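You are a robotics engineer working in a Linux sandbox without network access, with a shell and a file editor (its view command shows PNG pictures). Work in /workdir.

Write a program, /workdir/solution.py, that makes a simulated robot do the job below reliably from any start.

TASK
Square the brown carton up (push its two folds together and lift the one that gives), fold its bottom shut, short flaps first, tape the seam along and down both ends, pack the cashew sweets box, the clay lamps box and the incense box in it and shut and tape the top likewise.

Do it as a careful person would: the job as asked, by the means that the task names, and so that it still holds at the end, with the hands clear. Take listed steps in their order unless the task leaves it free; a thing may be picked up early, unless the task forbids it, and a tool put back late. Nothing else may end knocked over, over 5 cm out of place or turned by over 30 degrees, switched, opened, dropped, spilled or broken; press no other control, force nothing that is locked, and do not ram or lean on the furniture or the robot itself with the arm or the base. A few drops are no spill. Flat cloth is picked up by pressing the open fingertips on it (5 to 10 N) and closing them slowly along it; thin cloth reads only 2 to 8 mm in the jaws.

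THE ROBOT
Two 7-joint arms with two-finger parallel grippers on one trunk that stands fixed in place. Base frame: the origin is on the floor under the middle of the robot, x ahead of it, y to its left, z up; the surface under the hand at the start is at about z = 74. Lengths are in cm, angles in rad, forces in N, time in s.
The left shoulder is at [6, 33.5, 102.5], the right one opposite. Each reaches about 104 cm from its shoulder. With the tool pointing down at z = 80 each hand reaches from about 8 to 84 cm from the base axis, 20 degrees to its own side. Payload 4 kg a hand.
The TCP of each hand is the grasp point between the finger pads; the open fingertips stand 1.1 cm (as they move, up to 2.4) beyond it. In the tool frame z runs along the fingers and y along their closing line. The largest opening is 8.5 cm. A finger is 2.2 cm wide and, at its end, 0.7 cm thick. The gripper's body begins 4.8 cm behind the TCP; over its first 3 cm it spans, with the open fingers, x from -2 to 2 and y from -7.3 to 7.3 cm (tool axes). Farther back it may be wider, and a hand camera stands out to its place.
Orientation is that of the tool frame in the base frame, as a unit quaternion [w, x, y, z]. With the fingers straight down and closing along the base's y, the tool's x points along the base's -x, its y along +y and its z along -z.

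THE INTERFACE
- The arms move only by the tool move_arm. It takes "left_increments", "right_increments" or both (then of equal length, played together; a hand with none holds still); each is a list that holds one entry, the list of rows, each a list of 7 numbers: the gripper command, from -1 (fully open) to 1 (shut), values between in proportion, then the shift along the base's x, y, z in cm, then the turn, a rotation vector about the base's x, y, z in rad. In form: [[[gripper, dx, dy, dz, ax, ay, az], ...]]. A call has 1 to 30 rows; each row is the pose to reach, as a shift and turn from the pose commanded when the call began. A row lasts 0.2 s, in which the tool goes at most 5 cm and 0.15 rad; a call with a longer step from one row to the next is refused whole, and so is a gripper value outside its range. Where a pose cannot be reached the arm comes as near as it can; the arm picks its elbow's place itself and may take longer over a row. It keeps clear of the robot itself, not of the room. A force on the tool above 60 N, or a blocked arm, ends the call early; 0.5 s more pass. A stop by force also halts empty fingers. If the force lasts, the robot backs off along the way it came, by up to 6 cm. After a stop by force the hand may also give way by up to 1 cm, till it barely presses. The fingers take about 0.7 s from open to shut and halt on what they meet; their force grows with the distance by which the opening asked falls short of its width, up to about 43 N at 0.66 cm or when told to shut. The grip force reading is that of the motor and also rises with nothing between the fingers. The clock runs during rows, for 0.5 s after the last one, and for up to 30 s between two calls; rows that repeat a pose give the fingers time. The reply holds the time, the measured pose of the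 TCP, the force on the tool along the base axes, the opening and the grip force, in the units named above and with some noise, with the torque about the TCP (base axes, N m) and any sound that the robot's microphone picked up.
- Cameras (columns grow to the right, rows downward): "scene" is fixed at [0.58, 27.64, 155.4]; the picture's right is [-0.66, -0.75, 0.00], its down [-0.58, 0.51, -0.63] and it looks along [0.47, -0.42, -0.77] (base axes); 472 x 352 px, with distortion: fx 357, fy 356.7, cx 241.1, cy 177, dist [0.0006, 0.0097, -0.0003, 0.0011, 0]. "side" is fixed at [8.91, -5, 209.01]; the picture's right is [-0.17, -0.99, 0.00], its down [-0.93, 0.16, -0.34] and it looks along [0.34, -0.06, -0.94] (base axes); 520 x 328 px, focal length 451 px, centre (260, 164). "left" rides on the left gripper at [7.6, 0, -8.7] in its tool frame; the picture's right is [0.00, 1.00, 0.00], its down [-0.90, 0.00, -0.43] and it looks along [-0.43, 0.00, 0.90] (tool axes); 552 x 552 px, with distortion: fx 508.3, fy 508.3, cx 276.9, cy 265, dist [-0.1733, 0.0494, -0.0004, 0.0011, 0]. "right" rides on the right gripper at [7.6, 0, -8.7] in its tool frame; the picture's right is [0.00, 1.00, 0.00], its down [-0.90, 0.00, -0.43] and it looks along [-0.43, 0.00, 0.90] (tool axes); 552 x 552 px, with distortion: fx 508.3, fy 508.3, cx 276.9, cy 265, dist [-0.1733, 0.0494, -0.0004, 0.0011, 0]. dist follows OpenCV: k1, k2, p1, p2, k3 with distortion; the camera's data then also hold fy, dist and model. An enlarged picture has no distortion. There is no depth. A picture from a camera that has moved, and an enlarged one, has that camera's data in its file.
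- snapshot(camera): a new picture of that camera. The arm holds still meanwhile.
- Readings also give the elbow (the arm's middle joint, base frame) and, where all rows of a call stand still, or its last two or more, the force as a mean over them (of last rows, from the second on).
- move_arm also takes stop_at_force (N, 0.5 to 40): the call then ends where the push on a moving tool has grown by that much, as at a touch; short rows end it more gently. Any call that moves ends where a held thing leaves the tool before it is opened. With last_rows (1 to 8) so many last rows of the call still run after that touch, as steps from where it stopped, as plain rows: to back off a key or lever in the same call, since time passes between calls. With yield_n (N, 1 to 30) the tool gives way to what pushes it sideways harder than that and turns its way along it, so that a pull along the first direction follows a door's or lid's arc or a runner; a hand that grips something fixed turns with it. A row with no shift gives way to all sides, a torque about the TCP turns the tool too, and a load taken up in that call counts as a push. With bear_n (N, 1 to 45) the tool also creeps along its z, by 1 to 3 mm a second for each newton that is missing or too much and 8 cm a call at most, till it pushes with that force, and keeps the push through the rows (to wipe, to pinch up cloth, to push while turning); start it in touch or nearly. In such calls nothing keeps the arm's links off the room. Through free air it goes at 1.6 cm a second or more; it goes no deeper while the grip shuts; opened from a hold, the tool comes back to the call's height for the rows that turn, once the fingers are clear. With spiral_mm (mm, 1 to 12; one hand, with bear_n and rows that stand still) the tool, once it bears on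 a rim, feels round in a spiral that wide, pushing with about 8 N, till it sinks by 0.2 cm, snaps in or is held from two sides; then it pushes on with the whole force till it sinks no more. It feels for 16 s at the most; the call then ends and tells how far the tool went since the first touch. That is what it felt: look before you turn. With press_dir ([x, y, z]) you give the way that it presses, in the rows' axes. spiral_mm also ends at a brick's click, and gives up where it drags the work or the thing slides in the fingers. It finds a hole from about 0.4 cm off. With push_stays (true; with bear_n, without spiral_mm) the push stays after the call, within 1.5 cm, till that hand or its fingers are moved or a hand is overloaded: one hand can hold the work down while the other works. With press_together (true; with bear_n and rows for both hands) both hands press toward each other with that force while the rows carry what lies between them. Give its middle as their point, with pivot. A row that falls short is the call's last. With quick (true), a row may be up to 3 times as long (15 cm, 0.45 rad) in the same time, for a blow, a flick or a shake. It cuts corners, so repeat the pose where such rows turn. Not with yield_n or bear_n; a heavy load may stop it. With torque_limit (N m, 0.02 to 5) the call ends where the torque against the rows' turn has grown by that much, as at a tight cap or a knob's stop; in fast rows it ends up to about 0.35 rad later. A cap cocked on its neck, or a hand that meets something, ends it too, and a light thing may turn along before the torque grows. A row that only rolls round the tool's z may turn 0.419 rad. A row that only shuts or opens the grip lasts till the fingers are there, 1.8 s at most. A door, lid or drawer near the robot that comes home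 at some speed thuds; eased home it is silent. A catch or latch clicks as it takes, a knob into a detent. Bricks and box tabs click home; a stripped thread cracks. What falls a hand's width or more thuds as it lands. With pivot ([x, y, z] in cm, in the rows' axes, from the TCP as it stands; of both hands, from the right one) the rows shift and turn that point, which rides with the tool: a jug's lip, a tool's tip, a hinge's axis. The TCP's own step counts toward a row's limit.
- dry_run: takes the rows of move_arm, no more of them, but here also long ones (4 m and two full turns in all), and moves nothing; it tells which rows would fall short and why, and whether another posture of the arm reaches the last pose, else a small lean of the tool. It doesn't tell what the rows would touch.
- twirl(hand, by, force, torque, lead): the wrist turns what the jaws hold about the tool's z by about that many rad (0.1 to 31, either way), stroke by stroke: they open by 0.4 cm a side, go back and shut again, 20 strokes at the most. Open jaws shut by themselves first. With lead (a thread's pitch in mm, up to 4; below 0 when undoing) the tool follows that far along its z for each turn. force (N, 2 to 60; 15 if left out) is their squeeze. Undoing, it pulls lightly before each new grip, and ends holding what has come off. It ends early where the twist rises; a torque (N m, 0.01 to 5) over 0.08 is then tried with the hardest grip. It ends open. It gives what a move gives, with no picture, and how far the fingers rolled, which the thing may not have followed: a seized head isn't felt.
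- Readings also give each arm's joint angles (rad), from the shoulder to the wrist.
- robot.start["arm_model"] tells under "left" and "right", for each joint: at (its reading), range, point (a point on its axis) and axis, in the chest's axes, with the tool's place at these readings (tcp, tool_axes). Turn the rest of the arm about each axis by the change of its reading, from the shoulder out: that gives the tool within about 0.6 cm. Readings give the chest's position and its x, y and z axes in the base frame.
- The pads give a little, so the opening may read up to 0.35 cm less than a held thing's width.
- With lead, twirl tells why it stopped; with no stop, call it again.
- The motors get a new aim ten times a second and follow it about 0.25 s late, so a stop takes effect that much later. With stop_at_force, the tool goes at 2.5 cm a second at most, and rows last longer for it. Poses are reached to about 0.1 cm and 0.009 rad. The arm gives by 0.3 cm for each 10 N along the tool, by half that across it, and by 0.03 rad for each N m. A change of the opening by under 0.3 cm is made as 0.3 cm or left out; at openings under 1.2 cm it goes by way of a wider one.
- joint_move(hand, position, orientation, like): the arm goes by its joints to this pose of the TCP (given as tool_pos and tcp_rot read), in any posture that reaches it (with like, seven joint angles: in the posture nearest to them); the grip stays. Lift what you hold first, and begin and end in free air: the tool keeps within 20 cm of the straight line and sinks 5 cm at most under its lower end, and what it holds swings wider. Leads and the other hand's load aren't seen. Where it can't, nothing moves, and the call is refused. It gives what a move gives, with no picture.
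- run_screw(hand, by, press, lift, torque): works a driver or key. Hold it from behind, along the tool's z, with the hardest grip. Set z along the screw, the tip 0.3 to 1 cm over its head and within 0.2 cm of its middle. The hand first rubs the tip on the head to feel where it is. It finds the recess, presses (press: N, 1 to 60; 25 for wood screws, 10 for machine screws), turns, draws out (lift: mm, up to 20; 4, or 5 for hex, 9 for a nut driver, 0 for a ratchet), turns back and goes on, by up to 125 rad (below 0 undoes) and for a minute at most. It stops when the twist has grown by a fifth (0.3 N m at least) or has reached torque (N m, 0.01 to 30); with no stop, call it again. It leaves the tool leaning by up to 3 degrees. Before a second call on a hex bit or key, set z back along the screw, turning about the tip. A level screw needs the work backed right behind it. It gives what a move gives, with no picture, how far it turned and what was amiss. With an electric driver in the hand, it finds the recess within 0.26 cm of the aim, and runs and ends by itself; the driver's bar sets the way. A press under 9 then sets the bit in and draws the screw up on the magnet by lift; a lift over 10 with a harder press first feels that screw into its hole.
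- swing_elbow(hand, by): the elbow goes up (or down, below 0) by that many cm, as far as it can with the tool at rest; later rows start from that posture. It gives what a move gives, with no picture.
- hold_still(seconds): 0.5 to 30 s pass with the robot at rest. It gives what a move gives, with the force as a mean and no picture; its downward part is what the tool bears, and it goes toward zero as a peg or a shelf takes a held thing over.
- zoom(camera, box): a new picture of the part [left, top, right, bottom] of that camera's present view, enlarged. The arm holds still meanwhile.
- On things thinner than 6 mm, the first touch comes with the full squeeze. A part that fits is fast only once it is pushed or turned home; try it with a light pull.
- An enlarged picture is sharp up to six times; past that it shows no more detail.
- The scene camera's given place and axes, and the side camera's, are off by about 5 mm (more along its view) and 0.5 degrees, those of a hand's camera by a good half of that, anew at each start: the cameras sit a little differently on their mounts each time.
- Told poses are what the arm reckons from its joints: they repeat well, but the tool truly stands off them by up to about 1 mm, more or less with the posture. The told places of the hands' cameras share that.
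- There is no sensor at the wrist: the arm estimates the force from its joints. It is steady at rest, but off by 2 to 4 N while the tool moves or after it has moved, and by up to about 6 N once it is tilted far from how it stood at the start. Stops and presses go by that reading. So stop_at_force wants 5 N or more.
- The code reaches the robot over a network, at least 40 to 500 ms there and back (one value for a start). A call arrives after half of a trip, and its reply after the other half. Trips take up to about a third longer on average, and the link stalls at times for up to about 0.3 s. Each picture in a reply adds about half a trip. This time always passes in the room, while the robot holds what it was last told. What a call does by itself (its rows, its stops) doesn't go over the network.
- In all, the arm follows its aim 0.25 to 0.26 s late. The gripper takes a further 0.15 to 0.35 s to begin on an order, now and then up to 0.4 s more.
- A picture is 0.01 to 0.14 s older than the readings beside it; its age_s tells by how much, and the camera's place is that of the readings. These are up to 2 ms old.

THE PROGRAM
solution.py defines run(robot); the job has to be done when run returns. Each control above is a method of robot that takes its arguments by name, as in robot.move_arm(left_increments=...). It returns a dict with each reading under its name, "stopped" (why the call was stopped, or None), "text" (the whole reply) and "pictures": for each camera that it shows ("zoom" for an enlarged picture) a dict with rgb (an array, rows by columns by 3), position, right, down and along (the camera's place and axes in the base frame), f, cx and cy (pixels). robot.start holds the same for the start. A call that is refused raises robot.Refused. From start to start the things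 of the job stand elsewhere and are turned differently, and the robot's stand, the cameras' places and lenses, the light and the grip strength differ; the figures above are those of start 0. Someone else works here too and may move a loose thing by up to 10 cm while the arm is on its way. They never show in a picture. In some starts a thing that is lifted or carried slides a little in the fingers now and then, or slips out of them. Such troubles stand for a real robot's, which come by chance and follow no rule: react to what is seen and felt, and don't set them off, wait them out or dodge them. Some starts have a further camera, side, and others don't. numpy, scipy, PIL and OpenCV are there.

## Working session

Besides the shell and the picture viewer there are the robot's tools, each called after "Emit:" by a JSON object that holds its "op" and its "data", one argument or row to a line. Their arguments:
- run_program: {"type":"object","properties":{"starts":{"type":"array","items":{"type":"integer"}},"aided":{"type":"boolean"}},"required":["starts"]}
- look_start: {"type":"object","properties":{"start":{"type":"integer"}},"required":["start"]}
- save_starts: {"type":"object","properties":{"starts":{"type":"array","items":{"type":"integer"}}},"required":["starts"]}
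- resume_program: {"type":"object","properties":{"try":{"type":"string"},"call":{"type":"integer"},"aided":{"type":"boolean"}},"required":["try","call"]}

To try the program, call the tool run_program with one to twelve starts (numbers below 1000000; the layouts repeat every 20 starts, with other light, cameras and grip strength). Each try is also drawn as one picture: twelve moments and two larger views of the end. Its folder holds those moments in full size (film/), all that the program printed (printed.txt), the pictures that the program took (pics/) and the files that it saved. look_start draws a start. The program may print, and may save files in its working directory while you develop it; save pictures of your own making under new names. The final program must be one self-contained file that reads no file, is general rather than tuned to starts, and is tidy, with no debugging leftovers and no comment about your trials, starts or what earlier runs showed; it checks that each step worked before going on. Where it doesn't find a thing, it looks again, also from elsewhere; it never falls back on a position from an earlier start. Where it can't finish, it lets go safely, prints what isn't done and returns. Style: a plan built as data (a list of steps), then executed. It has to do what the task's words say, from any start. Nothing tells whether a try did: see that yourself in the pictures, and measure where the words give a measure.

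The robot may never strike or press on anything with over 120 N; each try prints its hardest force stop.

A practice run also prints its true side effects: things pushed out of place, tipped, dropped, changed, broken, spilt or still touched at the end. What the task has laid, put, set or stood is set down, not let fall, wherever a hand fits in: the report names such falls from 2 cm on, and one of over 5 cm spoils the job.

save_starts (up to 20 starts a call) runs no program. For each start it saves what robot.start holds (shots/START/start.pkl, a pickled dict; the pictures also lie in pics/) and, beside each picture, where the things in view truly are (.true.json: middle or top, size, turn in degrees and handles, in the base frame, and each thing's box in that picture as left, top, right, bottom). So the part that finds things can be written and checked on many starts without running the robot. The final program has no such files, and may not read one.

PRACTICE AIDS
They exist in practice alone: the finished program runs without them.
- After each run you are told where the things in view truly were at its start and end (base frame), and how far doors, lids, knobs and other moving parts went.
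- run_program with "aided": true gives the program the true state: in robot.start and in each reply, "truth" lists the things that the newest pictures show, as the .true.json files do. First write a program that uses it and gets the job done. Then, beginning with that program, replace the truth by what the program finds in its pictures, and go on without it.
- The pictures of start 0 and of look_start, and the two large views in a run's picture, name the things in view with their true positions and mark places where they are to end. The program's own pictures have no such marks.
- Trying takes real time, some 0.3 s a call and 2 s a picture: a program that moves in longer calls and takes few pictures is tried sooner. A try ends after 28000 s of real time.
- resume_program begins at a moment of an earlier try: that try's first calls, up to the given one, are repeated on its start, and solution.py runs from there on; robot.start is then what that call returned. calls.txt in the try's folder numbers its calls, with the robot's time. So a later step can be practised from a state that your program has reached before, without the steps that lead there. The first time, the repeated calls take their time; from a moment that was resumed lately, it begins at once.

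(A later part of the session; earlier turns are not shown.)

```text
truly, at the end (base frame, cm): brown carton middle [53.7, -10.5, 79.2], turned -92.0 degrees; cashew sweets box middle [44.7, -18.8, 76.4], turned -2.0 degrees; brown carton inside top [45.0, -10.2, 74.8], turned -92.0 degrees; clay lamps box middle [45.2, -5.3, 76.6], turned 177.0 degrees; incense box middle [45.0, -11.8, 75.6], turned 178.0 degrees; brown carton right top flap middle [44.7, -18.1, 83.9], turned to 89.9 degrees (shut 90.0, open 0.0); brown carton left top flap middle [45.2, -2.4, 83.9], turned to 89.9 degrees (shut 90.0, open 0.0); brown carton right wall middle [44.6, -22.4, 79.2], turned to 89.7 degrees (shut 90.0, open 0.0); brown carton left wall middle [45.4, 1.9, 79.2], turned to 89.7 degrees (shut 90.0, open 0.0); brown carton back top flap middle [40.6, -10.2, 84.3], turned to 90.2 degrees (shut 90.0, open 0.0); brown carton front top flap middle [49.3, -10.4, 84.3], turned to 90.2 degrees (shut 90.0, open 0.0); brown carton left bottom flap middle [45.2, -2.4, 74.5], turned to 89.7 degrees (shut 90.0, open 0.0); brown carton back wall middle [36.3, -10.0, 79.2], turned to 90.3 degrees (shut 90.0, open 0.0); red tape gun middle [49.2, -60.4, 76.9], turned 11.0 degrees; brown carton back bottom flap middle [40.6, -10.2, 74.2], turned to 90.0 degrees (shut 90.0, open 0.0); brown carton front bottom flap middle [49.3, -10.4, 74.2], turned to 90.0 degrees (shut 90.0, open 0.0)
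truly, parts that move: brown carton back top flap turns from 90 (shut) to 0 (open) degrees: 0 at the start, -0.1 to 90.3 on the way, 90.2 at the end; brown carton right top flap turns from 90 (shut) to 0 (open) degrees: -0 at the start, -0 to 97.7 on the way, 89.9 at the end; brown carton back wall turns from 90 (shut) to 0 (open) degrees: 178 at the start, 45.5 to 178 on the way, 90.3 at the end; brown carton right wall turns from 90 (shut) to 0 (open) degrees: 2 at the start, 2 to 134.5 on the way, 89.7 at the end; brown carton back bottom flap turns from 90 (shut) to 0 (open) degrees: 0 at the start, -1.5 to 90.3 on the way, 90 at the end; brown carton right bottom flap turns from 90 (shut) to 0 (open) degrees: -0 at the start, -0 to 99.1 on the way, 89.7 at the end; brown carton front top flap turns from 90 (shut) to 0 (open) degrees: 0 at the start, -0.9 to 90.3 on the way, 90.2 at the end; brown carton left top flap turns from 90 (shut) to 0 (open) degrees: 0 at the start, 0 to 90 on the way, 89.9 at the end
clear the work site: the cashew sweets box is not between the fingers
The carton is packed and taped.

start 150: the program ran to its end; ended at 723 s after 361 calls; force stops 0; side effects: none; picture: runs/083_start150/film.png
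truly, at the start (base frame, cm): brown carton middle [58.1, -21.9, 74.2], turned -85.0 degrees; cashew sweets box middle [45.3, 12.6, 75.7], turned 93.0 degrees; brown carton inside top [53.6, -22.2, 82.8], turned -85.0 degrees; clay lamps box middle [55.1, 4.0, 75.9], turned -104.0 degrees; incense box middle [70.8, 8.2, 75.2], turned 45.0 degrees; brown carton front bottom flap middle [48.7, -22.6, 74.2], turned to 0.0 degrees (shut 90.0, open 0.0); brown carton left bottom flap middle [48.8, -19.1, 74.9], turned to 0.0 degrees (shut 90.0, open 0.0); brown carton back bottom flap middle [50.1, -39.6, 75.2], turned to 0.0 degrees (shut 90.0, open 0.0); brown carton left wall middle [57.8, -18.4, 74.9], turned to 2.0 degrees (shut 90.0, open 0.0); brown carton back wall middle [59.4, -38.8, 75.2], turned to 178.0 degrees (shut 90.0, open 0.0); brown carton left top flap middle [66.8, -17.7, 74.9], turned to 0.0 degrees (shut 90.0, open 0.0); brown carton front top flap middle [67.4, -21.1, 74.2], turned to 0.0 degrees (shut 90.0, open 0.0); brown carton back top flap middle [68.8, -38.1, 75.2], turned to 0.0 degrees (shut 90.0, open 0.0); red tape gun middle [53.9, -60.6, 76.9], turned 10.0 degrees
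truly, at the end (base frame, cm): brown carton middle [55.0, -10.2, 79.2], turned -92.0 degrees; cashew sweets box middle [46.1, -18.6, 76.4], turned 178.0 degrees; brown carton inside top [46.4, -9.8, 74.8], turned -92.0 degrees; clay lamps box middle [46.3, -5.1, 76.6], turned -4.0 degrees; incense box middle [46.3, -11.6, 75.7], turned -2.0 degrees; brown carton right top flap middle [46.0, -17.8, 83.9], turned to 89.9 degrees (shut 90.0, open 0.0); brown carton left top flap middle [46.7, -2.0, 83.9], turned to 89.9 degrees (shut 90.0, open 0.0); brown carton right wall middle [45.8, -22.1, 79.2], turned to 89.6 degrees (shut 90.0, open 0.0); brown carton left wall middle [46.8, 2.3, 79.2], turned to 89.6 degrees (shut 90.0, open 0.0); brown carton back top flap middle [42.0, -9.8, 84.3], turned to 90.2 degrees (shut 90.0, open 0.0); brown carton front top flap middle [50.7, -10.0, 84.3], turned to 90.2 degrees (shut 90.0, open 0.0); brown carton left bottom flap middle [46.7, -2.0, 74.5], turned to 89.7 degrees (shut 90.0, open 0.0); brown carton back wall middle [37.7, -9.6, 79.2], turned to 90.4 degrees (shut 90.0, open 0.0); red tape gun middle [54.4, -60.1, 76.9], turned 11.0 degrees; brown carton back bottom flap middle [42.0, -9.8, 74.2], turned to 90.0 degrees (shut 90.0, open 0.0); brown carton front bottom flap middle [50.7, -10.0, 74.2], turned to 90.0 degrees (shut 90.0, open 0.0)
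truly, parts that move: brown carton front bottom flap turns from 90 (shut) to 0 (open) degrees: 0 at the start, -3.5 to 90.3 on the way, 90 at the end; brown carton left bottom flap turns from 90 (shut) to 0 (open) degrees: 0 at the start, 0 to 94.9 on the way, 89.7 at the end; brown carton back bottom flap turns from 90 (shut) to 0 (open) degrees: 0 at the start, -1.4 to 90.3 on the way, 90 at the end; brown carton left wall turns from 90 (shut) to 0 (open) degrees: 2 at the start, 2 to 134.2 on the way, 89.6 at the end; brown carton back wall turns from 90 (shut) to 0 (open) degrees: 178 at the start, 45.8 to 178 on the way, 90.4 at the end; brown carton left top flap turns from 90 (shut) to 0 (open) degrees: 0 at the start, 0 to 90 on the way, 89.9 at the end; brown carton front top flap turns from 90 (shut) to 0 (open) degrees: 0 at the start, -1.2 to 90.3 on the way, 90.2 at the end; brown carton back top flap turns from 90 (shut) to 0 (open) degrees: 0 at the start, 0 to 90.3 on the way, 90.2 at the end
pack the clay lamps box: the fingers met something above the clay lamps box
The carton is packed and taped.

start 151: the program ran to its end; ended at 775 s after 377 calls; force stops 0; side effects: none; picture: runs/083_start151/film.png
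truly, at the start (base frame, cm): brown carton middle [41.5, -21.5, 74.2], turned -90.0 degrees; cashew sweets box middle [34.1, 9.2, 75.7], turned -104.0 degrees; brown carton inside top [37.0, -21.5, 82.8], turned -90.0 degrees; clay lamps box middle [41.2, -5.3, 75.9], turned 8.0 degrees; incense box middle [50.1, 12.5, 75.2], turned 137.0 degrees; brown carton back top flap middle [50.9, -38.5, 75.2], turned to 0.0 degrees (shut 90.0, open 0.0); brown carton back wall middle [41.5, -38.5, 75.2], turned to 178.0 degrees (shut 90.0, open 0.0); carton leaflet middle [80.9, -30.0, 87.3], turned -90.0 degrees; brown carton front top flap middle [50.9, -21.5, 74.2], turned to 0.0 degrees (shut 90.0, open 0.0); red tape gun middle [43.9, -65.6, 76.9], turned 10.0 degrees; brown carton left top flap middle [50.5, -18.0, 74.9], turned to 0.0 degrees (shut 90.0, open 0.0); brown carton back bottom flap middle [32.1, -38.5, 75.2], turned to 0.0 degrees (shut 90.0, open 0.0); brown carton left wall middle [41.5, -18.0, 74.9], turned to 2.0 degrees (shut 90.0, open 0.0); brown carton front bottom flap middle [32.1, -21.5, 74.2], turned to 0.0 degrees (shut 90.0, open 0.0); brown carton left bottom flap middle [32.5, -18.0, 74.9], turned to 0.0 degrees (shut 90.0, open 0.0)
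truly, at the end (base frame, cm): brown carton middle [51.9, -10.6, 79.2], turned -93.0 degrees; cashew sweets box middle [42.7, -19.0, 76.4], turned -3.0 degrees; brown carton inside top [43.2, -10.2, 74.8], turned -93.0 degrees; clay lamps box middle [43.2, -5.5, 76.6], turned -3.0 degrees; incense box middle [43.0, -12.0, 75.7], turned 177.0 degrees; brown carton left top flap middle [43.6, -2.3, 83.9], turned to 89.9 degrees (shut 90.0, open 0.0); brown carton right top flap middle [42.8, -18.1, 83.9], turned to 89.9 degrees (shut 90.0, open 0.0); brown carton left wall middle [43.8, 2.0, 79.2], turned to 89.6 degrees (shut 90.0, open 0.0); brown carton right wall middle [42.6, -22.4, 79.2], turned to 89.6 degrees (shut 90.0, open 0.0); brown carton back top flap middle [38.8, -10.0, 84.3], turned to 90.2 degrees (shut 90.0, open 0.0); brown carton front top flap middle [47.6, -10.4, 84.3], turned to 90.2 degrees (shut 90.0, open 0.0); brown carton left bottom flap middle [43.6, -2.3, 74.5], turned to 89.7 degrees (shut 90.0, open 0.0); brown carton back wall middle [34.5, -9.8, 79.2], turned to 90.4 degrees (shut 90.0, open 0.0); brown carton back bottom flap middle [38.8, -10.0, 74.2], turned to 90.0 degrees (shut 90.0, open 0.0); brown carton front bottom flap middle [47.6, -10.4, 74.2], turned to 90.0 degrees (shut 90.0, open 0.0); red tape gun middle [44.5, -65.4, 76.9], turned 10.0 degrees
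truly, parts that move: brown carton back top flap turns from 90 (shut) to 0 (open) degrees: 0 at the start, 0 to 90.3 on the way, 90.2 at the end; brown carton back wall turns from 90 (shut) to 0 (open) degrees: 178 at the start, 45.5 to 178 on the way, 90.4 at the end; brown carton front top flap turns from 90 (shut) to 0 (open) degrees: 0 at the start, -0.5 to 90.3 on the way, 90.2 at the end; brown carton left top flap turns from 90 (shut) to 0 (open) degrees: 0 at the start, 0 to 90 on the way, 89.9 at the end; brown carton back bottom flap turns from 90 (shut) to 0 (open) degrees: 0 at the start, -1.4 to 90.3 on the way, 90 at the end; brown carton left wall turns from 90 (shut) to 0 (open) degrees: 2 at the start, 2 to 134.5 on the way, 89.6 at the end; brown carton front bottom flap turns from 90 (shut) to 0 (open) degrees: 0 at the start, -3.5 to 90.3 on the way, 90 at the end; brown carton left bottom flap turns from 90 (shut) to 0 (open) degrees: 0 at the start, 0 to 94.7 on the way, 89.7 at the end
tape the bottom seam: the tape gun slipped out of the fingers
The carton is packed and taped.

start 31337: the program ran to its end; ended at 230 s after 200 calls; force stops 0; side effects: none; picture: runs/083_start31337/film.png
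truly, at the start (base frame, cm): brown carton middle [49.0, -5.1, 74.2], turned -75.0 degrees; cashew sweets box middle [41.8, 17.9, 75.7], turned 112.0 degrees; brown carton inside top [44.7, -6.3, 82.8], turned -75.0 degrees; clay lamps box middle [54.8, 19.9, 75.9], turned -116.0 degrees; incense box middle [67.8, 20.6, 75.2], turned -56.0 degrees; brown carton back wall middle [53.4, -21.5, 75.2], turned to 178.0 degrees (shut 90.0, open 0.0); brown carton back bottom flap middle [44.4, -23.9, 75.2], turned to 0.0 degrees (shut 90.0, open 0.0); brown carton right wall middle [54.4, -24.9, 74.5], turned to 2.0 degrees (shut 90.0, open 0.0); brown carton back top flap middle [62.5, -19.0, 75.2], turned to 0.0 degrees (shut 90.0, open 0.0); brown carton right bottom flap middle [45.7, -27.2, 74.5], turned to -0.0 degrees (shut 90.0, open 0.0); brown carton right top flap middle [63.0, -22.5, 74.5], turned to -0.0 degrees (shut 90.0, open 0.0); brown carton left wall middle [48.1, -1.7, 74.9], turned to 2.0 degrees (shut 90.0, open 0.0); brown carton front bottom flap middle [39.9, -7.5, 74.2], turned to 0.0 degrees (shut 90.0, open 0.0); brown carton front top flap middle [58.1, -2.6, 74.2], turned to 0.0 degrees (shut 90.0, open 0.0); brown carton left bottom flap middle [39.4, -4.1, 74.9], turned to 0.0 degrees (shut 90.0, open 0.0); brown carton left top flap middle [56.8, 0.6, 74.9], turned to 0.0 degrees (shut 90.0, open 0.0)
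truly, at the end (base frame, cm): brown carton middle [46.0, -6.4, 74.2], turned -88.0 degrees; cashew sweets box middle [42.3, 27.6, 75.7], turned 90.0 degrees; brown carton inside top [41.5, -6.5, 82.8], turned -88.0 degrees; clay lamps box middle [54.3, 27.7, 75.9], turned 90.0 degrees; incense box middle [67.8, 21.7, 75.2], turned -90.0 degrees; brown carton back top flap middle [55.6, -11.1, 90.8], turned to 0.0 degrees (shut 90.0, open 0.0); brown carton back wall middle [46.2, -11.4, 90.8], turned to 107.5 degrees (shut 90.0, open 0.0); brown carton back bottom flap middle [36.8, -11.8, 90.8], turned to 0.0 degrees (shut 90.0, open 0.0); brown carton right top flap middle [55.5, -20.7, 82.4], turned to -0.0 degrees (shut 90.0, open 0.0); brown carton right wall middle [46.5, -21.1, 82.4], turned to 72.5 degrees (shut 90.0, open 0.0); brown carton right bottom flap middle [37.5, -21.4, 82.4], turned to -0.0 degrees (shut 90.0, open 0.0); brown carton left top flap middle [54.6, 3.6, 82.5], turned to -0.0 degrees (shut 90.0, open 0.0); brown carton left wall middle [45.6, 3.3, 82.5], turned to 72.5 degrees (shut 90.0, open 0.0); brown carton left bottom flap middle [36.7, 2.9, 82.5], turned to 0.0 degrees (shut 90.0, open 0.0); red tape gun middle [53.9, -50.6, 76.9], turned 10.0 degrees; brown carton front top flap middle [55.4, -6.0, 74.2], turned to 0.1 degrees (shut 90.0, open 0.0)
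truly, parts that move: brown carton back wall turns from 90 (shut) to 0 (open) degrees: 178 at the start, 45 to 178 on the way, 107.5 at the end; brown carton back bottom flap turns from 90 (shut) to 0 (open) degrees: 0 at the start, 0 to 0 on the way, 0 at the end; brown carton right wall turns from 90 (shut) to 0 (open) degrees: 2 at the start, 2 to 135 on the way, 72.5 at the end; brown carton back top flap turns from 90 (shut) to 0 (open) degrees: 0 at the start, 0 to 0 on the way, 0 at the end; brown carton right bottom flap turns from 90 (shut) to 0 (open) degrees: -0 at the start, -0 to -0 on the way, -0 at the end; brown carton right top flap turns from 90 (shut) to 0 (open) degrees: -0 at the start, -0 to -0 on the way, -0 at the end; brown carton left wall turns from 90 (shut) to 0 (open) degrees: 2 at the start, 2 to 135 on the way, 72.5 at the end; brown carton front bottom flap turns from 90 (shut) to 0 (open) degrees: 0 at the start, 0 to 0 on the way, 0 at the end
square the carton up: it has not worked, so it is done again
lay the flat carton straight: the flat carton is not to be seen
lay the flat carton straight: the flat carton is not to be seen
lay the flat carton straight: the flat carton is not to be seen
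lay the flat carton straight: the flat carton is not to be seen
lay the flat carton straight: the flat carton is not to be seen
lay the flat carton straight: the flat carton is not to be seen
lay the flat carton straight: the flat carton is not to be seen
lay the flat carton straight: the flat carton is not to be seen
Not done: lay the flat carton straight; square the carton up; stand it bottom up; fold the bottom flaps, short ones first; turn the bottom seam to the tape gun; take the tape gun for the bottom; tape the bottom seam; put the tape gun back after the bottom; turn the taped bottom straight; check the ends of the bottom tape; lay it on its side; stand it upright; pack the cashew sweets box; slide it aside; pack the clay lamps box; pack the incense box; fold the top flaps, short ones first; turn the top seam to the tape gun; take the tape gun for the top; tape the top seam; put the tape gun back after the top; turn the taped top straight; check the ends of the top tape

start 260404: the program ran to its end; ended at 877 s after 436 calls; force stops 0; side effects: none; picture: runs/083_start260404/film.png
truly, at the start (base frame, cm): brown carton middle [46.4, -15.9, 74.2], turned -7.0 degrees; cashew sweets box middle [39.9, 23.5, 75.7], turned -108.0 degrees; brown carton inside top [45.8, -20.3, 82.8], turned -7.0 degrees; clay lamps box middle [51.5, 13.5, 75.9], turned 64.0 degrees; incense box middle [71.3, 14.9, 75.2], turned -1.0 degrees; brown carton left bottom flap middle [41.8, -24.4, 74.9], turned to 0.0 degrees (shut 90.0, open 0.0); brown carton front bottom flap middle [45.2, -25.2, 74.2], turned to 0.0 degrees (shut 90.0, open 0.0); brown carton left wall middle [42.9, -15.5, 74.9], turned to 2.0 degrees (shut 90.0, open 0.0);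 brown carton back bottom flap middle [62.1, -27.3, 75.2], turned to 0.0 degrees (shut 90.0, open 0.0); brown carton back wall middle [63.2, -18.0, 75.2], turned to 178.0 degrees (shut 90.0, open 0.0); brown carton left top flap middle [44.0, -6.5, 74.9], turned to 0.0 degrees (shut 90.0, open 0.0); brown carton front top flap middle [47.5, -6.6, 74.2], turned to 0.0 degrees (shut 90.0, open 0.0); brown carton back top flap middle [64.4, -8.6, 75.2], turned to 0.0 degrees (shut 90.0, open 0.0); red tape gun middle [53.9, -55.6, 76.9], turned 10.0 degrees; carton leaflet middle [86.8, -31.1, 87.3], turned -91.0 degrees
truly, at the end (base frame, cm): brown carton middle [54.9, -10.4, 79.2], turned -92.0 degrees; cashew sweets box middle [45.9, -18.8, 76.4], turned -2.0 degrees; brown carton inside top [46.2, -10.1, 74.8], turned -92.0 degrees; clay lamps box middle [46.4, -5.3, 76.6], turned -4.0 degrees; incense box middle [46.2, -11.8, 75.7], turned -2.0 degrees; brown carton right top flap middle [45.9, -18.0, 83.9], turned to 90.0 degrees (shut 90.0, open 0.0); brown carton left top flap middle [46.5, -2.3, 83.9], turned to 90.0 degrees (shut 90.0, open 0.0); brown carton right wall middle [45.8, -22.3, 79.2], turned to 89.5 degrees (shut 90.0, open 0.0); brown carton left wall middle [46.6, 2.1, 79.2], turned to 89.5 degrees (shut 90.0, open 0.0); brown carton back top flap middle [41.8, -10.0, 84.3], turned to 90.2 degrees (shut 90.0, open 0.0); brown carton front top flap middle [50.6, -10.2, 84.3], turned to 90.2 degrees (shut 90.0, open 0.0); brown carton left bottom flap middle [46.5, -2.3, 74.5], turned to 89.7 degrees (shut 90.0, open 0.0); red tape gun middle [53.7, -56.1, 76.9], turned 15.0 degrees; brown carton back wall middle [37.5, -9.9, 79.2], turned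 to 90.5 degrees (shut 90.0, open 0.0); brown carton back bottom flap middle [41.8, -10.0, 74.2], turned to 90.0 degrees (shut 90.0, open 0.0); brown carton front bottom flap middle [50.6, -10.2, 74.2], turned to 90.0 degrees (shut 90.0, open 0.0)
truly, parts that move: brown carton left bottom flap turns from 90 (shut) to 0 (open) degrees: 0 at the start, 0 to 94.7 on the way, 89.7 at the end; brown carton front bottom flap turns from 90 (shut) to 0 (open) degrees: 0 at the start, -2.8 to 90.3 on the way, 90 at the end; brown carton left wall turns from 90 (shut) to 0 (open) degrees: 2 at the start, 2 to 134.4 on the way, 89.5 at the end; brown carton back bottom flap turns from 90 (shut) to 0 (open) degrees: 0 at the start, -1.5 to 90.3 on the way, 90 at the end; brown carton back wall turns from 90 (shut) to 0 (open) degrees: 178 at the start, 45.6 to 178 on the way, 90.5 at the end; brown carton left top flap turns from 90 (shut) to 0 (open) degrees: 0 at the start, 0 to 90 on the way, 90 at the end; brown carton front top flap turns from 90 (shut) to 0 (open) degrees: 0 at the start, -1.4 to 90.3 on the way, 90.2 at the end; brown carton back top flap turns from 90 (shut) to 0 (open) degrees: 0 at the start, -0.1 to 90.3 on the way, 90.2 at the end
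pack the incense box: the incense box slipped out of the fingers
take the tape gun for the top: the tape gun slipped out of the fingers
take the tape gun for the top: the tape gun slipped out of the fingers
The carton is packed and taped.

start 700219: the program ran to its end; ended at 757 s after 358 calls; force stops 0; side effects: none; picture: runs/083_start700219/film.png
truly, at the start (base frame, cm): cashew sweets box middle [25.4, 13.4, 75.7], turned -33.0 degrees; brown carton inside top [35.3, -14.2, 82.8], turned -118.0 degrees; clay lamps box middle [37.4, 17.6, 75.9], turned -96.0 degrees; incense box middle [50.4, 8.5, 75.2], turned -42.0 degrees; brown carton back top flap middle [39.4, -35.7, 75.2], turned to 0.0 degrees (shut 90.0, open 0.0); carton leaflet middle [70.9, -24.7, 87.3], turned -95.0 degrees; brown carton front top flap middle [47.5, -20.8, 74.2], turned to 0.0 degrees (shut 90.0, open 0.0); brown carton left top flap middle [48.8, -17.5, 74.9], turned to 0.0 degrees (shut 90.0, open 0.0); brown carton back wall middle [31.1, -31.2, 75.2], turned to 178.0 degrees (shut 90.0, open 0.0); red tape gun middle [38.9, -55.6, 76.9], turned 10.0 degrees; brown carton left wall middle [40.9, -13.2, 74.9], turned to 2.0 degrees (shut 90.0, open 0.0); brown carton back bottom flap middle [22.9, -26.7, 75.2], turned to 0.0 degrees (shut 90.0, open 0.0); brown carton front bottom flap middle [31.0, -11.8, 74.2], turned to 0.0 degrees (shut 90.0, open 0.0); brown carton left bottom flap middle [33.0, -8.9, 74.9], turned to 0.0 degrees (shut 90.0, open 0.0)
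truly, at the end (base frame, cm): brown carton middle [46.9, -10.3, 79.2], turned -92.0 degrees; cashew sweets box middle [37.7, -18.7, 76.4], turned -2.0 degrees; brown carton inside top [38.2, -10.0, 74.8], turned -92.0 degrees; clay lamps box middle [38.3, -5.3, 76.6], turned -2.0 degrees; incense box middle [38.1, -11.9, 75.7], turned -2.0 degrees; brown carton right top flap middle [38.0, -17.9, 83.9], turned to 89.9 degrees (shut 90.0, open 0.0); brown carton left top flap middle [38.5, -2.2, 83.9], turned to 89.9 degrees (shut 90.0, open 0.0); brown carton right wall middle [37.8, -22.2, 79.2], turned to 89.7 degrees (shut 90.0, open 0.0); brown carton left wall middle [38.6, 2.1, 79.2], turned to 89.7 degrees (shut 90.0, open 0.0); brown carton back top flap middle [33.9, -9.9, 84.3], turned to 90.2 degrees (shut 90.0, open 0.0); red tape gun middle [38.9, -55.6, 76.9], turned 10.0 degrees; brown carton front top flap middle [42.6, -10.1, 84.3], turned to 90.2 degrees (shut 90.0, open 0.0); brown carton left bottom flap middle [38.5, -2.2, 74.5], turned to 89.7 degrees (shut 90.0, open 0.0); brown carton back wall middle [29.6, -9.8, 79.2], turned to 90.3 degrees (shut 90.0, open 0.0); brown carton back bottom flap middle [33.9, -9.9, 74.2], turned to 90.0 degrees (shut 90.0, open 0.0); brown carton front bottom flap middle [42.6, -10.1, 74.2], turned to 90.0 degrees (shut 90.0, open 0.0)
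truly, parts that move: brown carton back top flap turns from 90 (shut) to 0 (open) degrees: 0 at the start, -0.6 to 90.3 on the way, 90.2 at the end; brown carton front top flap turns from 90 (shut) to 0 (open) degrees: 0 at the start, -0.4 to 90.3 on the way, 90.2 at the end; brown carton left top flap turns from 90 (shut) to 0 (open) degrees: 0 at the start, 0 to 90 on the way, 89.9 at the end; brown carton back wall turns from 90 (shut) to 0 (open) degrees: 178 at the start, 45.6 to 178 on the way, 90.3 at the end; brown carton left wall turns from 90 (shut) to 0 (open) degrees: 2 at the start, 2 to 134.4 on the way, 89.7 at the end; brown carton back bottom flap turns from 90 (shut) to 0 (open) degrees: 0 at the start, -1.5 to 90.3 on the way, 90 at the end; brown carton front bottom flap turns from 90 (shut) to 0 (open) degrees: 0 at the start, -0.2 to 90.3 on the way, 90 at the end; brown carton left bottom flap turns from 90 (shut) to 0 (open) degrees: 0 at the start, 0 to 90 on the way, 89.7 at the end
clear the work site: the cashew sweets box slipped out of the fingers
The carton is packed and taped.

start 950012: the program ran to its end; ended at 748 s after 341 calls; force stops 0; side effects: none; picture: runs/083_start950012/film.png
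truly, at the start (base frame, cm): brown carton middle [44.8, -1.4, 74.2], turned -71.0 degrees; cashew sweets box middle [50.5, 36.5, 75.7], turned 152.0 degrees; brown carton inside top [40.6, -2.8, 82.8], turned -71.0 degrees; clay lamps box middle [44.7, 22.1, 75.9], turned 115.0 degrees; incense box middle [64.7, 21.0, 75.2], turned -79.0 degrees; brown carton back wall middle [50.4, -17.5, 75.2], turned to 178.0 degrees (shut 90.0, open 0.0); brown carton back top flap middle [59.2, -14.4, 75.2], turned to 0.0 degrees (shut 90.0, open 0.0); brown carton back bottom flap middle [41.5, -20.5, 75.2], turned to 0.0 degrees (shut 90.0, open 0.0); brown carton front top flap middle [53.7, 1.7, 74.2], turned to 0.0 degrees (shut 90.0, open 0.0); brown carton left wall middle [43.7, 1.9, 74.9], turned to 2.0 degrees (shut 90.0, open 0.0); brown carton left top flap middle [52.2, 4.9, 74.9], turned to 0.0 degrees (shut 90.0, open 0.0); brown carton front bottom flap middle [36.0, -4.4, 74.2], turned to 0.0 degrees (shut 90.0, open 0.0); brown carton left bottom flap middle [35.2, -1.0, 74.9], turned to 0.0 degrees (shut 90.0, open 0.0); carton leaflet middle [82.5, -14.6, 87.3], turned -75.0 degrees; red tape gun middle [48.9, -45.6, 76.9], turned 10.0 degrees
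truly, at the end (base frame, cm): brown carton middle [53.7, -3.5, 79.2], turned -92.0 degrees; cashew sweets box middle [44.5, -11.3, 76.4], turned 178.0 degrees; brown carton inside top [45.0, -3.2, 74.8], turned -92.0 degrees; clay lamps box middle [45.1, 2.1, 76.6], turned 177.0 degrees; incense box middle [44.8, -4.4, 75.7], turned -1.0 degrees; brown carton right top flap middle [44.9, -10.7, 83.9], turned to 90.0 degrees (shut 90.0, open 0.0); brown carton left top flap middle [45.2, 5.0, 83.9], turned to 90.0 degrees (shut 90.0, open 0.0); brown carton right wall middle [44.6, -15.0, 79.2], turned to 91.9 degrees (shut 90.0, open 0.0); brown carton left wall middle [45.5, 9.3, 79.2], turned to 91.9 degrees (shut 90.0, open 0.0); red tape gun middle [49.2, -45.6, 76.9], turned 11.0 degrees; brown carton back top flap middle [40.7, -2.4, 84.3], turned to 90.2 degrees (shut 90.0, open 0.0); brown carton front top flap middle [49.4, -3.3, 84.3], turned to 90.2 degrees (shut 90.0, open 0.0); brown carton left bottom flap middle [45.2, 5.0, 74.5], turned to 89.7 degrees (shut 90.0, open 0.0); brown carton back wall middle [36.4, -2.2, 79.2], turned to 88.1 degrees (shut 90.0, open 0.0); brown carton back bottom flap middle [40.7, -2.4, 74.2], turned to 90.0 degrees (shut 90.0, open 0.0); brown carton front bottom flap middle [49.4, -3.3, 74.2], turned to 90.0 degrees (shut 90.0, open 0.0)
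truly, parts that move: brown carton back wall turns from 90 (shut) to 0 (open) degrees: 178 at the start, 45.9 to 178 on the way, 88.1 at the end; brown carton back top flap turns from 90 (shut) to 0 (open) degrees: 0 at the start, -0.4 to 90.3 on the way, 90.2 at the end; brown carton back bottom flap turns from 90 (shut) to 0 (open) degrees: 0 at the start, -1.4 to 90.3 on the way, 90 at the end; brown carton front top flap turns from 90 (shut) to 0 (open) degrees: 0 at the start, -1.2 to 90.3 on the way, 90.2 at the end; brown carton left wall turns from 90 (shut) to 0 (open) degrees: 2 at the start, 2 to 134.1 on the way, 91.9 at the end; brown carton left top flap turns from 90 (shut) to 0 (open) degrees: 0 at the start, 0 to 90 on the way, 90 at the end; brown carton front bottom flap turns from 90 (shut) to 0 (open) degrees: 0 at the start, -3.6 to 90.3 on the way, 90 at the end; brown carton left bottom flap turns from 90 (shut) to 0 (open) degrees: 0 at the start, 0 to 93.8 on the way, 89.7 at the end
The carton is packed and taped.
```

```bash
cd /workdir; ls runs | tail -15; ls runs/083_start31337; cat runs/083_start31337/printed.txt; cat runs/083_start31337/calls.txt | cut -c1-220
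```

```text
082_start141
082_start142
082_start143
083_start144
083_start145
083_start146
083_start147
083_start148
083_start149
083_start150
083_start151
083_start260404
083_start31337
083_start700219
083_start950012
calls.txt
film
film.png
pics
printed.txt
solution.py
square the carton up: it has not worked, so it is done again
lay the flat carton straight: the flat carton is not to be seen
lay the flat carton straight: the flat carton is not to be seen
lay the flat carton straight: the flat carton is not to be seen
lay the flat carton straight: the flat carton is not to be seen
lay the flat carton straight: the flat carton is not to be seen
lay the flat carton straight: the flat carton is not to be seen
lay the flat carton straight: the flat carton is not to be seen
lay the flat carton straight: the flat carton is not to be seen
Not done: lay the flat carton straight; square the carton up; stand it bottom up; fold the bottom flaps, short ones first; turn the bottom seam to the tape gun; take the tape gun for the bottom; tape the bottom seam; put the tape gun back after the bottom; turn the taped bottom straight; check the ends of the bottom tape; lay it on its side; stand it upright; pack the cashew sweets box; slide it aside; pack the clay lamps box; pack the incense box; fold the top flaps, short ones first; turn the top seam to the tape gun; take the tape gun for the top; tape the top seam; put the tape gun back after the top; turn the taped top straight; check the ends of the top tape
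1 1.9 s swing_elbow
2 3.9 s swing_elbow
3 9.3 s move_arm
4 9.4 s snapshot
5 10.9 s move_arm
6 11.0 s snapshot
7 11.2 s snapshot
8 13.5 s move_arm
9 13.6 s snapshot
10 13.8 s snapshot
11 16.7 s move_arm
12 16.8 s snapshot
13 18.4 s swing_elbow
14 19.6 s move_arm
15 21.6 s move_arm
16 21.7 s snapshot
17 23.2 s move_arm
18 25.7 s move_arm
19 27.9 s move_arm
20 29.1 s move_arm
21 30.2 s move_arm
22 35.0 s move_arm
23 35.1 s snapshot
24 36.7 s move_arm
25 38.7 s move_arm
26 38.8 s snapshot
27 40.6 s move_arm
28 46.1 s move_arm
29 48.3 s move_arm
30 49.5 s move_arm
31 50.7 s swing_elbow
32 51.6 s move_arm
33 53.5 s move_arm
34 53.6 s snapshot
35 55.1 s move_arm
36 57.1 s move_arm
37 57.3 s snapshot
38 58.8 s move_arm
39 61.3 s move_arm
40 63.5 s move_arm
41 64.9 s move_arm
42 65.9 s move_arm
43 68.9 s move_arm
44 69.0 s snapshot
45 70.6 s move_arm
46 70.7 s snapshot
47 70.9 s snapshot
48 74.2 s move_arm
49 75.7 s move_arm
50 77.1 s move_arm
51 78.4 s swing_elbow
52 81.2 s move_arm
53 82.6 s move_arm
54 84.8 s move_arm
55 84.9 s snapshot
56 85.1 s snapshot
57 87.8 s move_arm
58 89.6 s move_arm
59 91.5 s move_arm
60 93.3 s move_arm
61 94.7 s move_arm
62 95.7 s move_arm
63 96.5 s move_arm
64 102.4 s move_arm
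65 103.6 s move_arm
66 106.6 s swing_elbow
67 109.6 s move_arm
68 110.9 s swing_elbow
69 113.1 s move_arm
70 115.9 s move_arm
71 124.5 s hold_still
72 128.3 s move_arm
73 129.3 s move_arm
74 131.2 s move_arm
75 131.3 s snapshot
76 131.4 s snapshot
77 131.8 s snapshot
78 131.9 s snapshot
79 134.1 s move_arm
80 134.2 s snapshot
81 134.4 s snapshot
82 136.4 s move_arm
83 136.5 s snapshot
84 136.6 s snapshot
85 138.6 s move_arm
86 138.7 s snapshot
87 138.9 s snapshot
88 141.2 s move_arm
89 141.3 s snapshot
90 141.5 s snapshot
91 143.1 s move_arm
92 145.5 s move_arm
93 145.6 s snapshot
94 145.8 s snapshot
95 147.9 s move_arm
96 148.0 s snapshot
97 148.2 s snapshot
98 150.1 s move_arm
99 150.2 s snapshot
100 150.3 s snapshot
101 152.2 s move_arm
102 152.3 s snapshot
103 152.7 s snapshot
104 155.0 s move_arm
105 155.1 s snapshot
106 155.3 s snapshot
107 158.0 s move_arm
108 158.1 s snapshot
109 158.3 s snapshot
110 160.5 s move_arm
111 160.6 s snapshot
112 160.8 s snapshot
113 162.6 s move_arm
114 162.7 s snapshot
115 162.9 s snapshot
116 164.8 s move_arm
117 164.9 s snapshot
118 165.1 s snapshot
119 167.6 s move_arm
120 167.7 s snapshot
121 167.9 s snapshot
122 168.8 s move_arm
123 171.2 s move_arm
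124 171.3 s snapshot
125 171.5 s snapshot
126 173.8 s move_arm
127 173.9 s snapshot
128 174.0 s snapshot
129 175.9 s move_arm
130 176.0 s snapshot
131 176.2 s snapshot
132 178.2 s move_arm
133 178.4 s snapshot
134 178.6 s snapshot
135 180.4 s move_arm
136 180.5 s snapshot
137 180.7 s snapshot
138 182.8 s move_arm
139 182.9 s snapshot
140 183.1 s snapshot
141 184.4 s move_arm
142 184.5 s snapshot
143 184.7 s snapshot
144 185.8 s move_arm
145 185.9 s snapshot
146 186.1 s snapshot
147 187.2 s move_arm
148 187.3 s snapshot
149 187.5 s snapshot
150 189.9 s move_arm
151 190.0 s snapshot
152 190.2 s snapshot
153 191.8 s move_arm
154 193.7 s move_arm
155 193.8 s snapshot
156 194.0 s snapshot
157 196.1 s move_arm
158 196.2 s snapshot
159 196.4 s snapshot
160 198.3 s move_arm
161 198.4 s snapshot
162 198.6 s snapshot
163 200.4 s move_arm
164 200.6 s snapshot
165 200.7 s snapshot
166 203.0 s move_arm
167 203.1 s snapshot
168 203.4 s snapshot
169 206.1 s move_arm
170 206.2 s snapshot
171 206.4 s snapshot
172 208.5 s move_arm
173 208.6 s snapshot
174 208.8 s snapshot
175 210.6 s move_arm
176 210.7 s snapshot
177 210.9 s snapshot
178 212.8 s move_arm
179 212.9 s snapshot
180 213.1 s snapshot
181 215.4 s move_arm
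182 215.4 s snapshot
183 215.6 s snapshot
184 217.3 s move_arm
185 219.8 s move_arm
186 219.8 s snapshot
187 220.0 s snapshot
188 221.8 s move_arm
189 221.9 s snapshot
190 222.0 s snapshot
191 224.0 s move_arm
192 224.2 s snapshot
193 224.3 s snapshot
194 225.4 s move_arm
195 225.6 s snapshot
196 225.7 s snapshot
197 228.0 s move_arm
198 228.1 s snapshot
199 228.3 s snapshot
200 229.9 s move_arm
```

```bash
cd /workdir; cat dev/src/f_carton.py
```

```text
# ---------------------------------------------------------------- the carton

SQUEEZE, PINCH = 18.0, 0.4
OVERFOLD = 131.0      # the walls spring back to square from about here
CREASED = 42, 66      # a long flap that was held flat springs back to between these folds
LEANING_IN = 20


def flat_site(job):
    return Place(job.site.x, job.site.y + END - FOLD)


def lay_straight(job):
    """Slide the flat carton to the work site under two fingertips."""
    arms = job.arms
    job.see_flat_carton()
    start = job.carton
    goal = replace(flat_site(job), turn=start.turn - np.clip(start.turn, -90, 90))
    spot = 10 * rot(Z, -(start.turn + goal.turn) / 2) @ Y

    def on(place, side, height):
        return Place(*place.world(side * spot)[:2]).aim(height * Z, rot(X, -side * 15) @ DOWN)

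    arms.move_both(FAST, lambda side: [on(start, side, 10), on(start, side, 2.2)])
    for hand in SIDES:
        if not arms.touch(**{hand: -2.5 * Z}):
            raise Trouble("the fingertips do not meet the flat carton")
    heights = {side: arms.pose(hand).tip[2] - TABLE - 7 / DOWN_STIFFNESS for hand, side in SIDES.items()}
    arms.move_both(STEADY / 2, lambda side: [on(place, side, heights[side])
                                             for place in [start, start] + start.way_to(goal) + [goal]])
    arms.move_both(STEADY, lambda side: [on(goal, side, 6)])
    job.carton = goal


def lies_straight(job):
    job.see_flat_carton()
    return job.carton.distance(flat_site(job)) < 1.8 and abs(job.carton.turn) < 4


def square_up(job):
    """Push the two folds together, lift the right one and swing it over past square."""
    arms, flat = job.arms, job.carton
    leftward = flat.axes[:, 1]
    arms.move_both(FAST, lambda side: [flat.aim(vec(0, side * (FOLD + 1.7), height), DOWN) for height in (12, 1.8)])
    for hand in SIDES:
        if not arms.touch(**{hand: -2.6 * Z}) or arms.pose(hand).tip[2] > TABLE + 0.3:
            raise Trouble("the fingertips do not reach the table beside the folds")
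    arms.shift(SLOW, left=-0.2 * Z, right=0.3 * Z + leftward)
    for _ in range(6):
        missing = SQUEEZE + arms.force("right") @ leftward
        if missing < 3:
            break
        arms.shift(CREEP, right=missing / SIDE_STIFFNESS * leftward)
    else:
        raise Trouble("the folds are not between the hands")
    holds = {hand: (flat.local(arms.pose(hand).tip), flat.local(arms.aims[hand].tip)) for hand in SIDES}

    def eased(hand, angle, preload):
        measured, aimed = holds[hand]
        return aimed + np.interp(angle, [24, 40], [0, 1]) * (measured + preload - aimed)

    def pushing(angle):
        """The right fingers lean out at first, since the fold gives to a push on its lower edge."""
        preload = vec(0, np.interp(angle, [90, 115], [0.45, 0.15]), np.interp(angle, [50, 100], [-0.1, -0.45]))
        swing = END_WALL * (rot(X, -angle) - rot(X, -2)) @ -Y
        lean, contact = rot(X, np.interp(angle, [5, 16, 24, 50], [0, 30, 30, 0])), vec(0, 0.7, 0.4)
        return flat.aim(eased("right", angle, preload) + swing + contact - lean @ contact, lean @ DOWN)

    def stopping(angle, away=np.zeros(3)):
        share = np.interp(angle, [32, 76], [0, 1])
        lean = rot(Z, -share * np.interp(flat.x, [38, 48], [25, 0])) @ rot(X, -50 * share)
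        return flat.aim(eased("left", angle, -0.35 * Y) + 0.6 * share * Z + away, lean @ DOWN)

    def swing_up(speed, angles):
        arms.move(speed, left=[stopping(angle) for angle in angles], right=[pushing(angle) for angle in angles])

    swing_up(SLOW, sweep(2, 40, 1.5))
    if -arms.force("right") @ leftward > SQUEEZE + 3:
        raise Trouble("the right fold does not give")
    swing_up(STEADY, sweep(40, 100, 4))
    arms.move(left=[stopping(70, 3 * Y + Z), stopping(50, 9 * Y + 10 * Z), stopping(35, 14 * Y + 22 * Z)])
    arms.move(STEADY, right=[pushing(angle) for angle in sweep(100, OVERFOLD, 3)])
    arms.wait(8)
    arms.move(STEADY, right=[pushing(angle).shifted(np.interp(angle, [110, OVERFOLD], [0.8, 0]) * Z)
                             for angle in sweep(OVERFOLD, 70, 4)])
    arms.shift(FAST, right=8 * Z - 3 * leftward)
    job.carton = Place(*flat.world((FOLD - END) * Y)[:2], flat.turn)


def is_square(job):
    job.see_carton((TUBE, UNFOLDED))
    return abs(job.skew) < 8


def clamp(job, hold, leftward):
    """Bring both hands in on two opposite walls; hold(side, gap) gives their aims. Gives the gap reached."""
    arms, gap = job.arms, -0.5
    for _ in range(5):
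        arms.move_both(SLOW, lambda side: [hold(side, gap)])
        if abs(arms.squeeze(leftward) - 10) < 3:
            return gap
        gap -= (10 - arms.squeeze(leftward)) / SIDE_STIFFNESS
    raise Trouble("the carton is not between the hands")


def let_go(job):
    """Set the carton down if the hands carry it, and part them before they are drawn up."""
    arms = job.arms
    left, right = (arms.pose(hand).tip for hand in SIDES)
    leftward, drop = unit((left - right) * (1, 1, 0)), min(left[2], right[2]) - TABLE - 4
    try:
        if drop > 0 and arms.squeeze(leftward) > 5:
            arms.touch(5.0, left=-drop * Z, right=-drop * Z)
        if arms.aims["right"].opening == PINCH:
            arms.grip("right", 4)
        arms.shift(SLOW, left=5 * leftward, right=-5 * leftward)
    finally:
        back_off(job)


def tumble(job, posture, way):
    """Hold the carton by its short walls and roll it a quarter turn, away from the robot or toward it."""
    arms, start = job.arms, job.carton
    back = np.interp(start.x, [38, 51], [-15, -50])
    first = back if way > 0 else back + 90
    offset = 1.3 * X if posture == UPRIGHT else np.zeros(3)

    def hold(side, gap, height=job.posture.waist, angle=0.0, pitch=None):
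        share, pitch = angle / 90, pitch or first + way * angle
        place = Place(*((1 - share) * vec(start.x, start.y, start.turn) + share * vec(job.site.x, job.site.y, 0)))
        tip = rot(Y, way * angle) @ offset + vec(0, side * (END + 0.7 + gap), height)
        return place.aim(tip, rot(Y, pitch) @ outward(side, 55), 4.0)

    arms.move_both(FAST, lambda side: [hold(side, 6, 26, 0, 10), hold(side, 2)])
    gap = clamp(job, hold, start.axes[:, 1])
    high = np.hypot(TUBE.depth, TUBE.waist) + 1.2
    arms.move_both(STEADY, lambda side: [hold(side, gap, high, angle) for angle in [0, *sweep(0, 90, 6)]]
                   + [hold(side, gap, posture.waist + 1.0, 90)])
    arms.touch(5.0, left=-1.8 * Z, right=-1.8 * Z)
    arms.shift(SLOW, left=2 * Y, right=-2 * Y)
    arms.move_both(FAST, lambda side: [hold(side, 6, 26, 90, 10)])
    job.carton = job.site


def rests(job, state):
    job.see_carton(state)
    return (job.posture, job.flaps) == state and job.carton.distance(job.site) < 6 and abs(job.carton.turn) < 12


def press_down(job, aim, force):
    """Bring the left fingertips down on the carton's top and bear on it."""
    arms = job.arms
    arms.move(SLOW, left=[aim.shifted(-0.3 * Z)])
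    for _ in range(6):
        missing = force - arms.force("left")[2]
        if abs(missing) < 4:
            return
        arms.shift(CREEP, left=-missing / DOWN_STIFFNESS * Z)
    raise Trouble("the left hand finds no top to bear on")


def on_flap(job, out, fold, radius, off):
    along, face = flap_axes(out, fold)
    return job.posture.waist * Z + hinge(out) + radius * along + off * face


def pushing_flap(job, side, out, fold, away=np.zeros(3)):
    axes = outward(side, 32)
    off = CARD / 2 + abs(flap_axes(out, fold)[1] @ axes[:, :2]) @ (0.95, 0.7)
    radius, along = (6.5, 3.5 * side - 5.5) if out[0] else (5.5, 0)
    return job.carton.aim(on_flap(job, out, fold, radius, off) + along * Y + away, axes)


def fold_all_flaps(job):
    """Fold both short flaps, keep them down with the left hand, then fold the long ones."""
    arms, carton, pushing = job.arms, job.carton, partial(pushing_flap, job)

    def straddling(fold, radius=6.0, away=np.zeros(3)):
        tip = on_flap(job, Y, fold, radius, 0.3) + vec(-1.5, -OPEN / 2, 0) + away
        return carton.aim(tip, rot(Y, -13) @ DOWN, OPEN)

    def pinching(fold, opening, back=0.0):
        """A push on one long flap alone would shift the carton, so the first is turned by its edge."""
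        axes = rot(Y, -fold) @ outward(-1, 72)
        return carton.aim(on_flap(job, X, fold, 5.4, 0) - (END - 3.4) * Y - back * axes[:, 2], axes, opening)

    edge = END - OPEN / 2
    arms.move(left=[straddling(0, away=3 * Y + 8 * Z), straddling(0, away=2 * Y)],
              right=[pushing(-1, -Y, 0, 8 * Z - 5 * Y), pushing(-1, -Y, 0, -2 * Y)])
    folds = [0, *sweep(0, 88, 7)]
    arms.move(STEADY, left=[straddling(fold) for fold in folds] + [straddling(88), straddling(88, edge)],
              right=[pushing(-1, -Y, fold) for fold in folds + [100]])
    arms.move(SLOW, left=[straddling(95, edge)])
    arms.move(right=[pushing(-1, -Y, 100, 6 * Z - 9 * Y), pinching(0, 4, 7), pinching(0, 4)])
    arms.grip("right", PINCH)
    arms.move(STEADY, right=[pinching(fold, PINCH) for fold in sweep(0, 68, 4)])
    arms.move(STEADY, left=[straddling(95, edge, vec(-1.5, 0, 6))])
    arms.move(left=[straddling(95, edge, vec(-2, 0, 12)), pushing(1, -X, 0, 6 * Z - 2 * X), pushing(1, -X, 0, -2 * X)])
    arms.move(STEADY, left=[pushing(1, -X, fold) for fold in [0, *sweep(0, 88, 6)]])
    press_down(job, pushing(1, -X, 90), 14)
    arms.move(STEADY, right=[pinching(fold, 2) for fold in sweep(68, 35)] + [pinching(35, 2, 6)])
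    arms.move(right=[pushing(-1, X, 20, vec(2, -6, 2)), pushing(-1, X, 20, X)])
    arms.move(STEADY, right=[pushing(-1, X, fold) for fold in sweep(20, 92, 6)])


def fold_long_flaps(job):
    """Push the long flaps down, first one that leans in already, so that its hand steadies the carton."""
    for hand, side in sorted(SIDES.items(), reverse=bool(job.folds[3] < LEANING_IN)):
        out = -side * X
        job.arms.move(**{hand: [pushing_flap(job, side, out, 0, 2 * out + height * Z) for height in (6, 0)]})
        job.arms.move(STEADY, **{hand: [pushing_flap(job, side, out, fold) for fold in sweep(0, 95, 6)]})


def fold_flaps(job):
    """Fold the flaps that are still to be folded, and hold the long ones down till they are creased."""
    if job.flaps == TENTED and max(job.folds[2:]) > LEANING_IN:
        fold_long_flaps(job)
    else:
        fold_all_flaps(job)
    job.arms.wait(4)
    job.arms.move_both(STEADY, lambda side: [pushing_flap(job, side, -side * X, fold) for fold in sweep(90, 30, 10)]
                       + [pushing_flap(job, side, -side * X, 30, 5 * Z + side * 3 * Y)])


def flaps_are_folded(job):
    job.see_carton((job.posture, TENTED))
    return min(job.folds) > CREASED[0] and max(job.folds[2:]) < CREASED[1]


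def swivel(job, to_tape):
    """Hold the carton by its long walls and turn it to the taping site, or back to the work site."""
    arms, start = job.arms, job.carton
    goal = job.tape_site if to_tape else job.site

    def hold(side, gap, lift=0.0, place=start):
        tip = vec(-side * (FLANK + 1.15 + gap), 0, job.posture.waist + 1.0 + lift)
        return place.aim(tip, rot(Y, -side * 12) @ rot(X, -side * 20) @ DOWN, 6.0)

    arms.move_both(FAST, lambda side: [hold(side, 2.5, 14), hold(side, 2)])
    gap = clamp(job, hold, -start.axes[:, 0])
    arms.move_both(STEADY, lambda side: [hold(side, gap, 0.9, place) for place in [start] + start.way_to(goal)])
    arms.move_both(SLOW, lambda side: [hold(side, gap, 0, goal)] * 2 + [hold(side, 2, 0, goal)])
    arms.move_both(FAST, lambda side: [hold(side, 2.5, 14, goal)])
    job.carton = goal


def is_ready_to_tape(job):
    job.see_carton((job.posture, TENTED))
    return min(job.folds) > 30 and job.carton.distance(job.tape_site) < 2.5 \
        and abs(job.carton.turn - job.tape_site.turn) < 5
```

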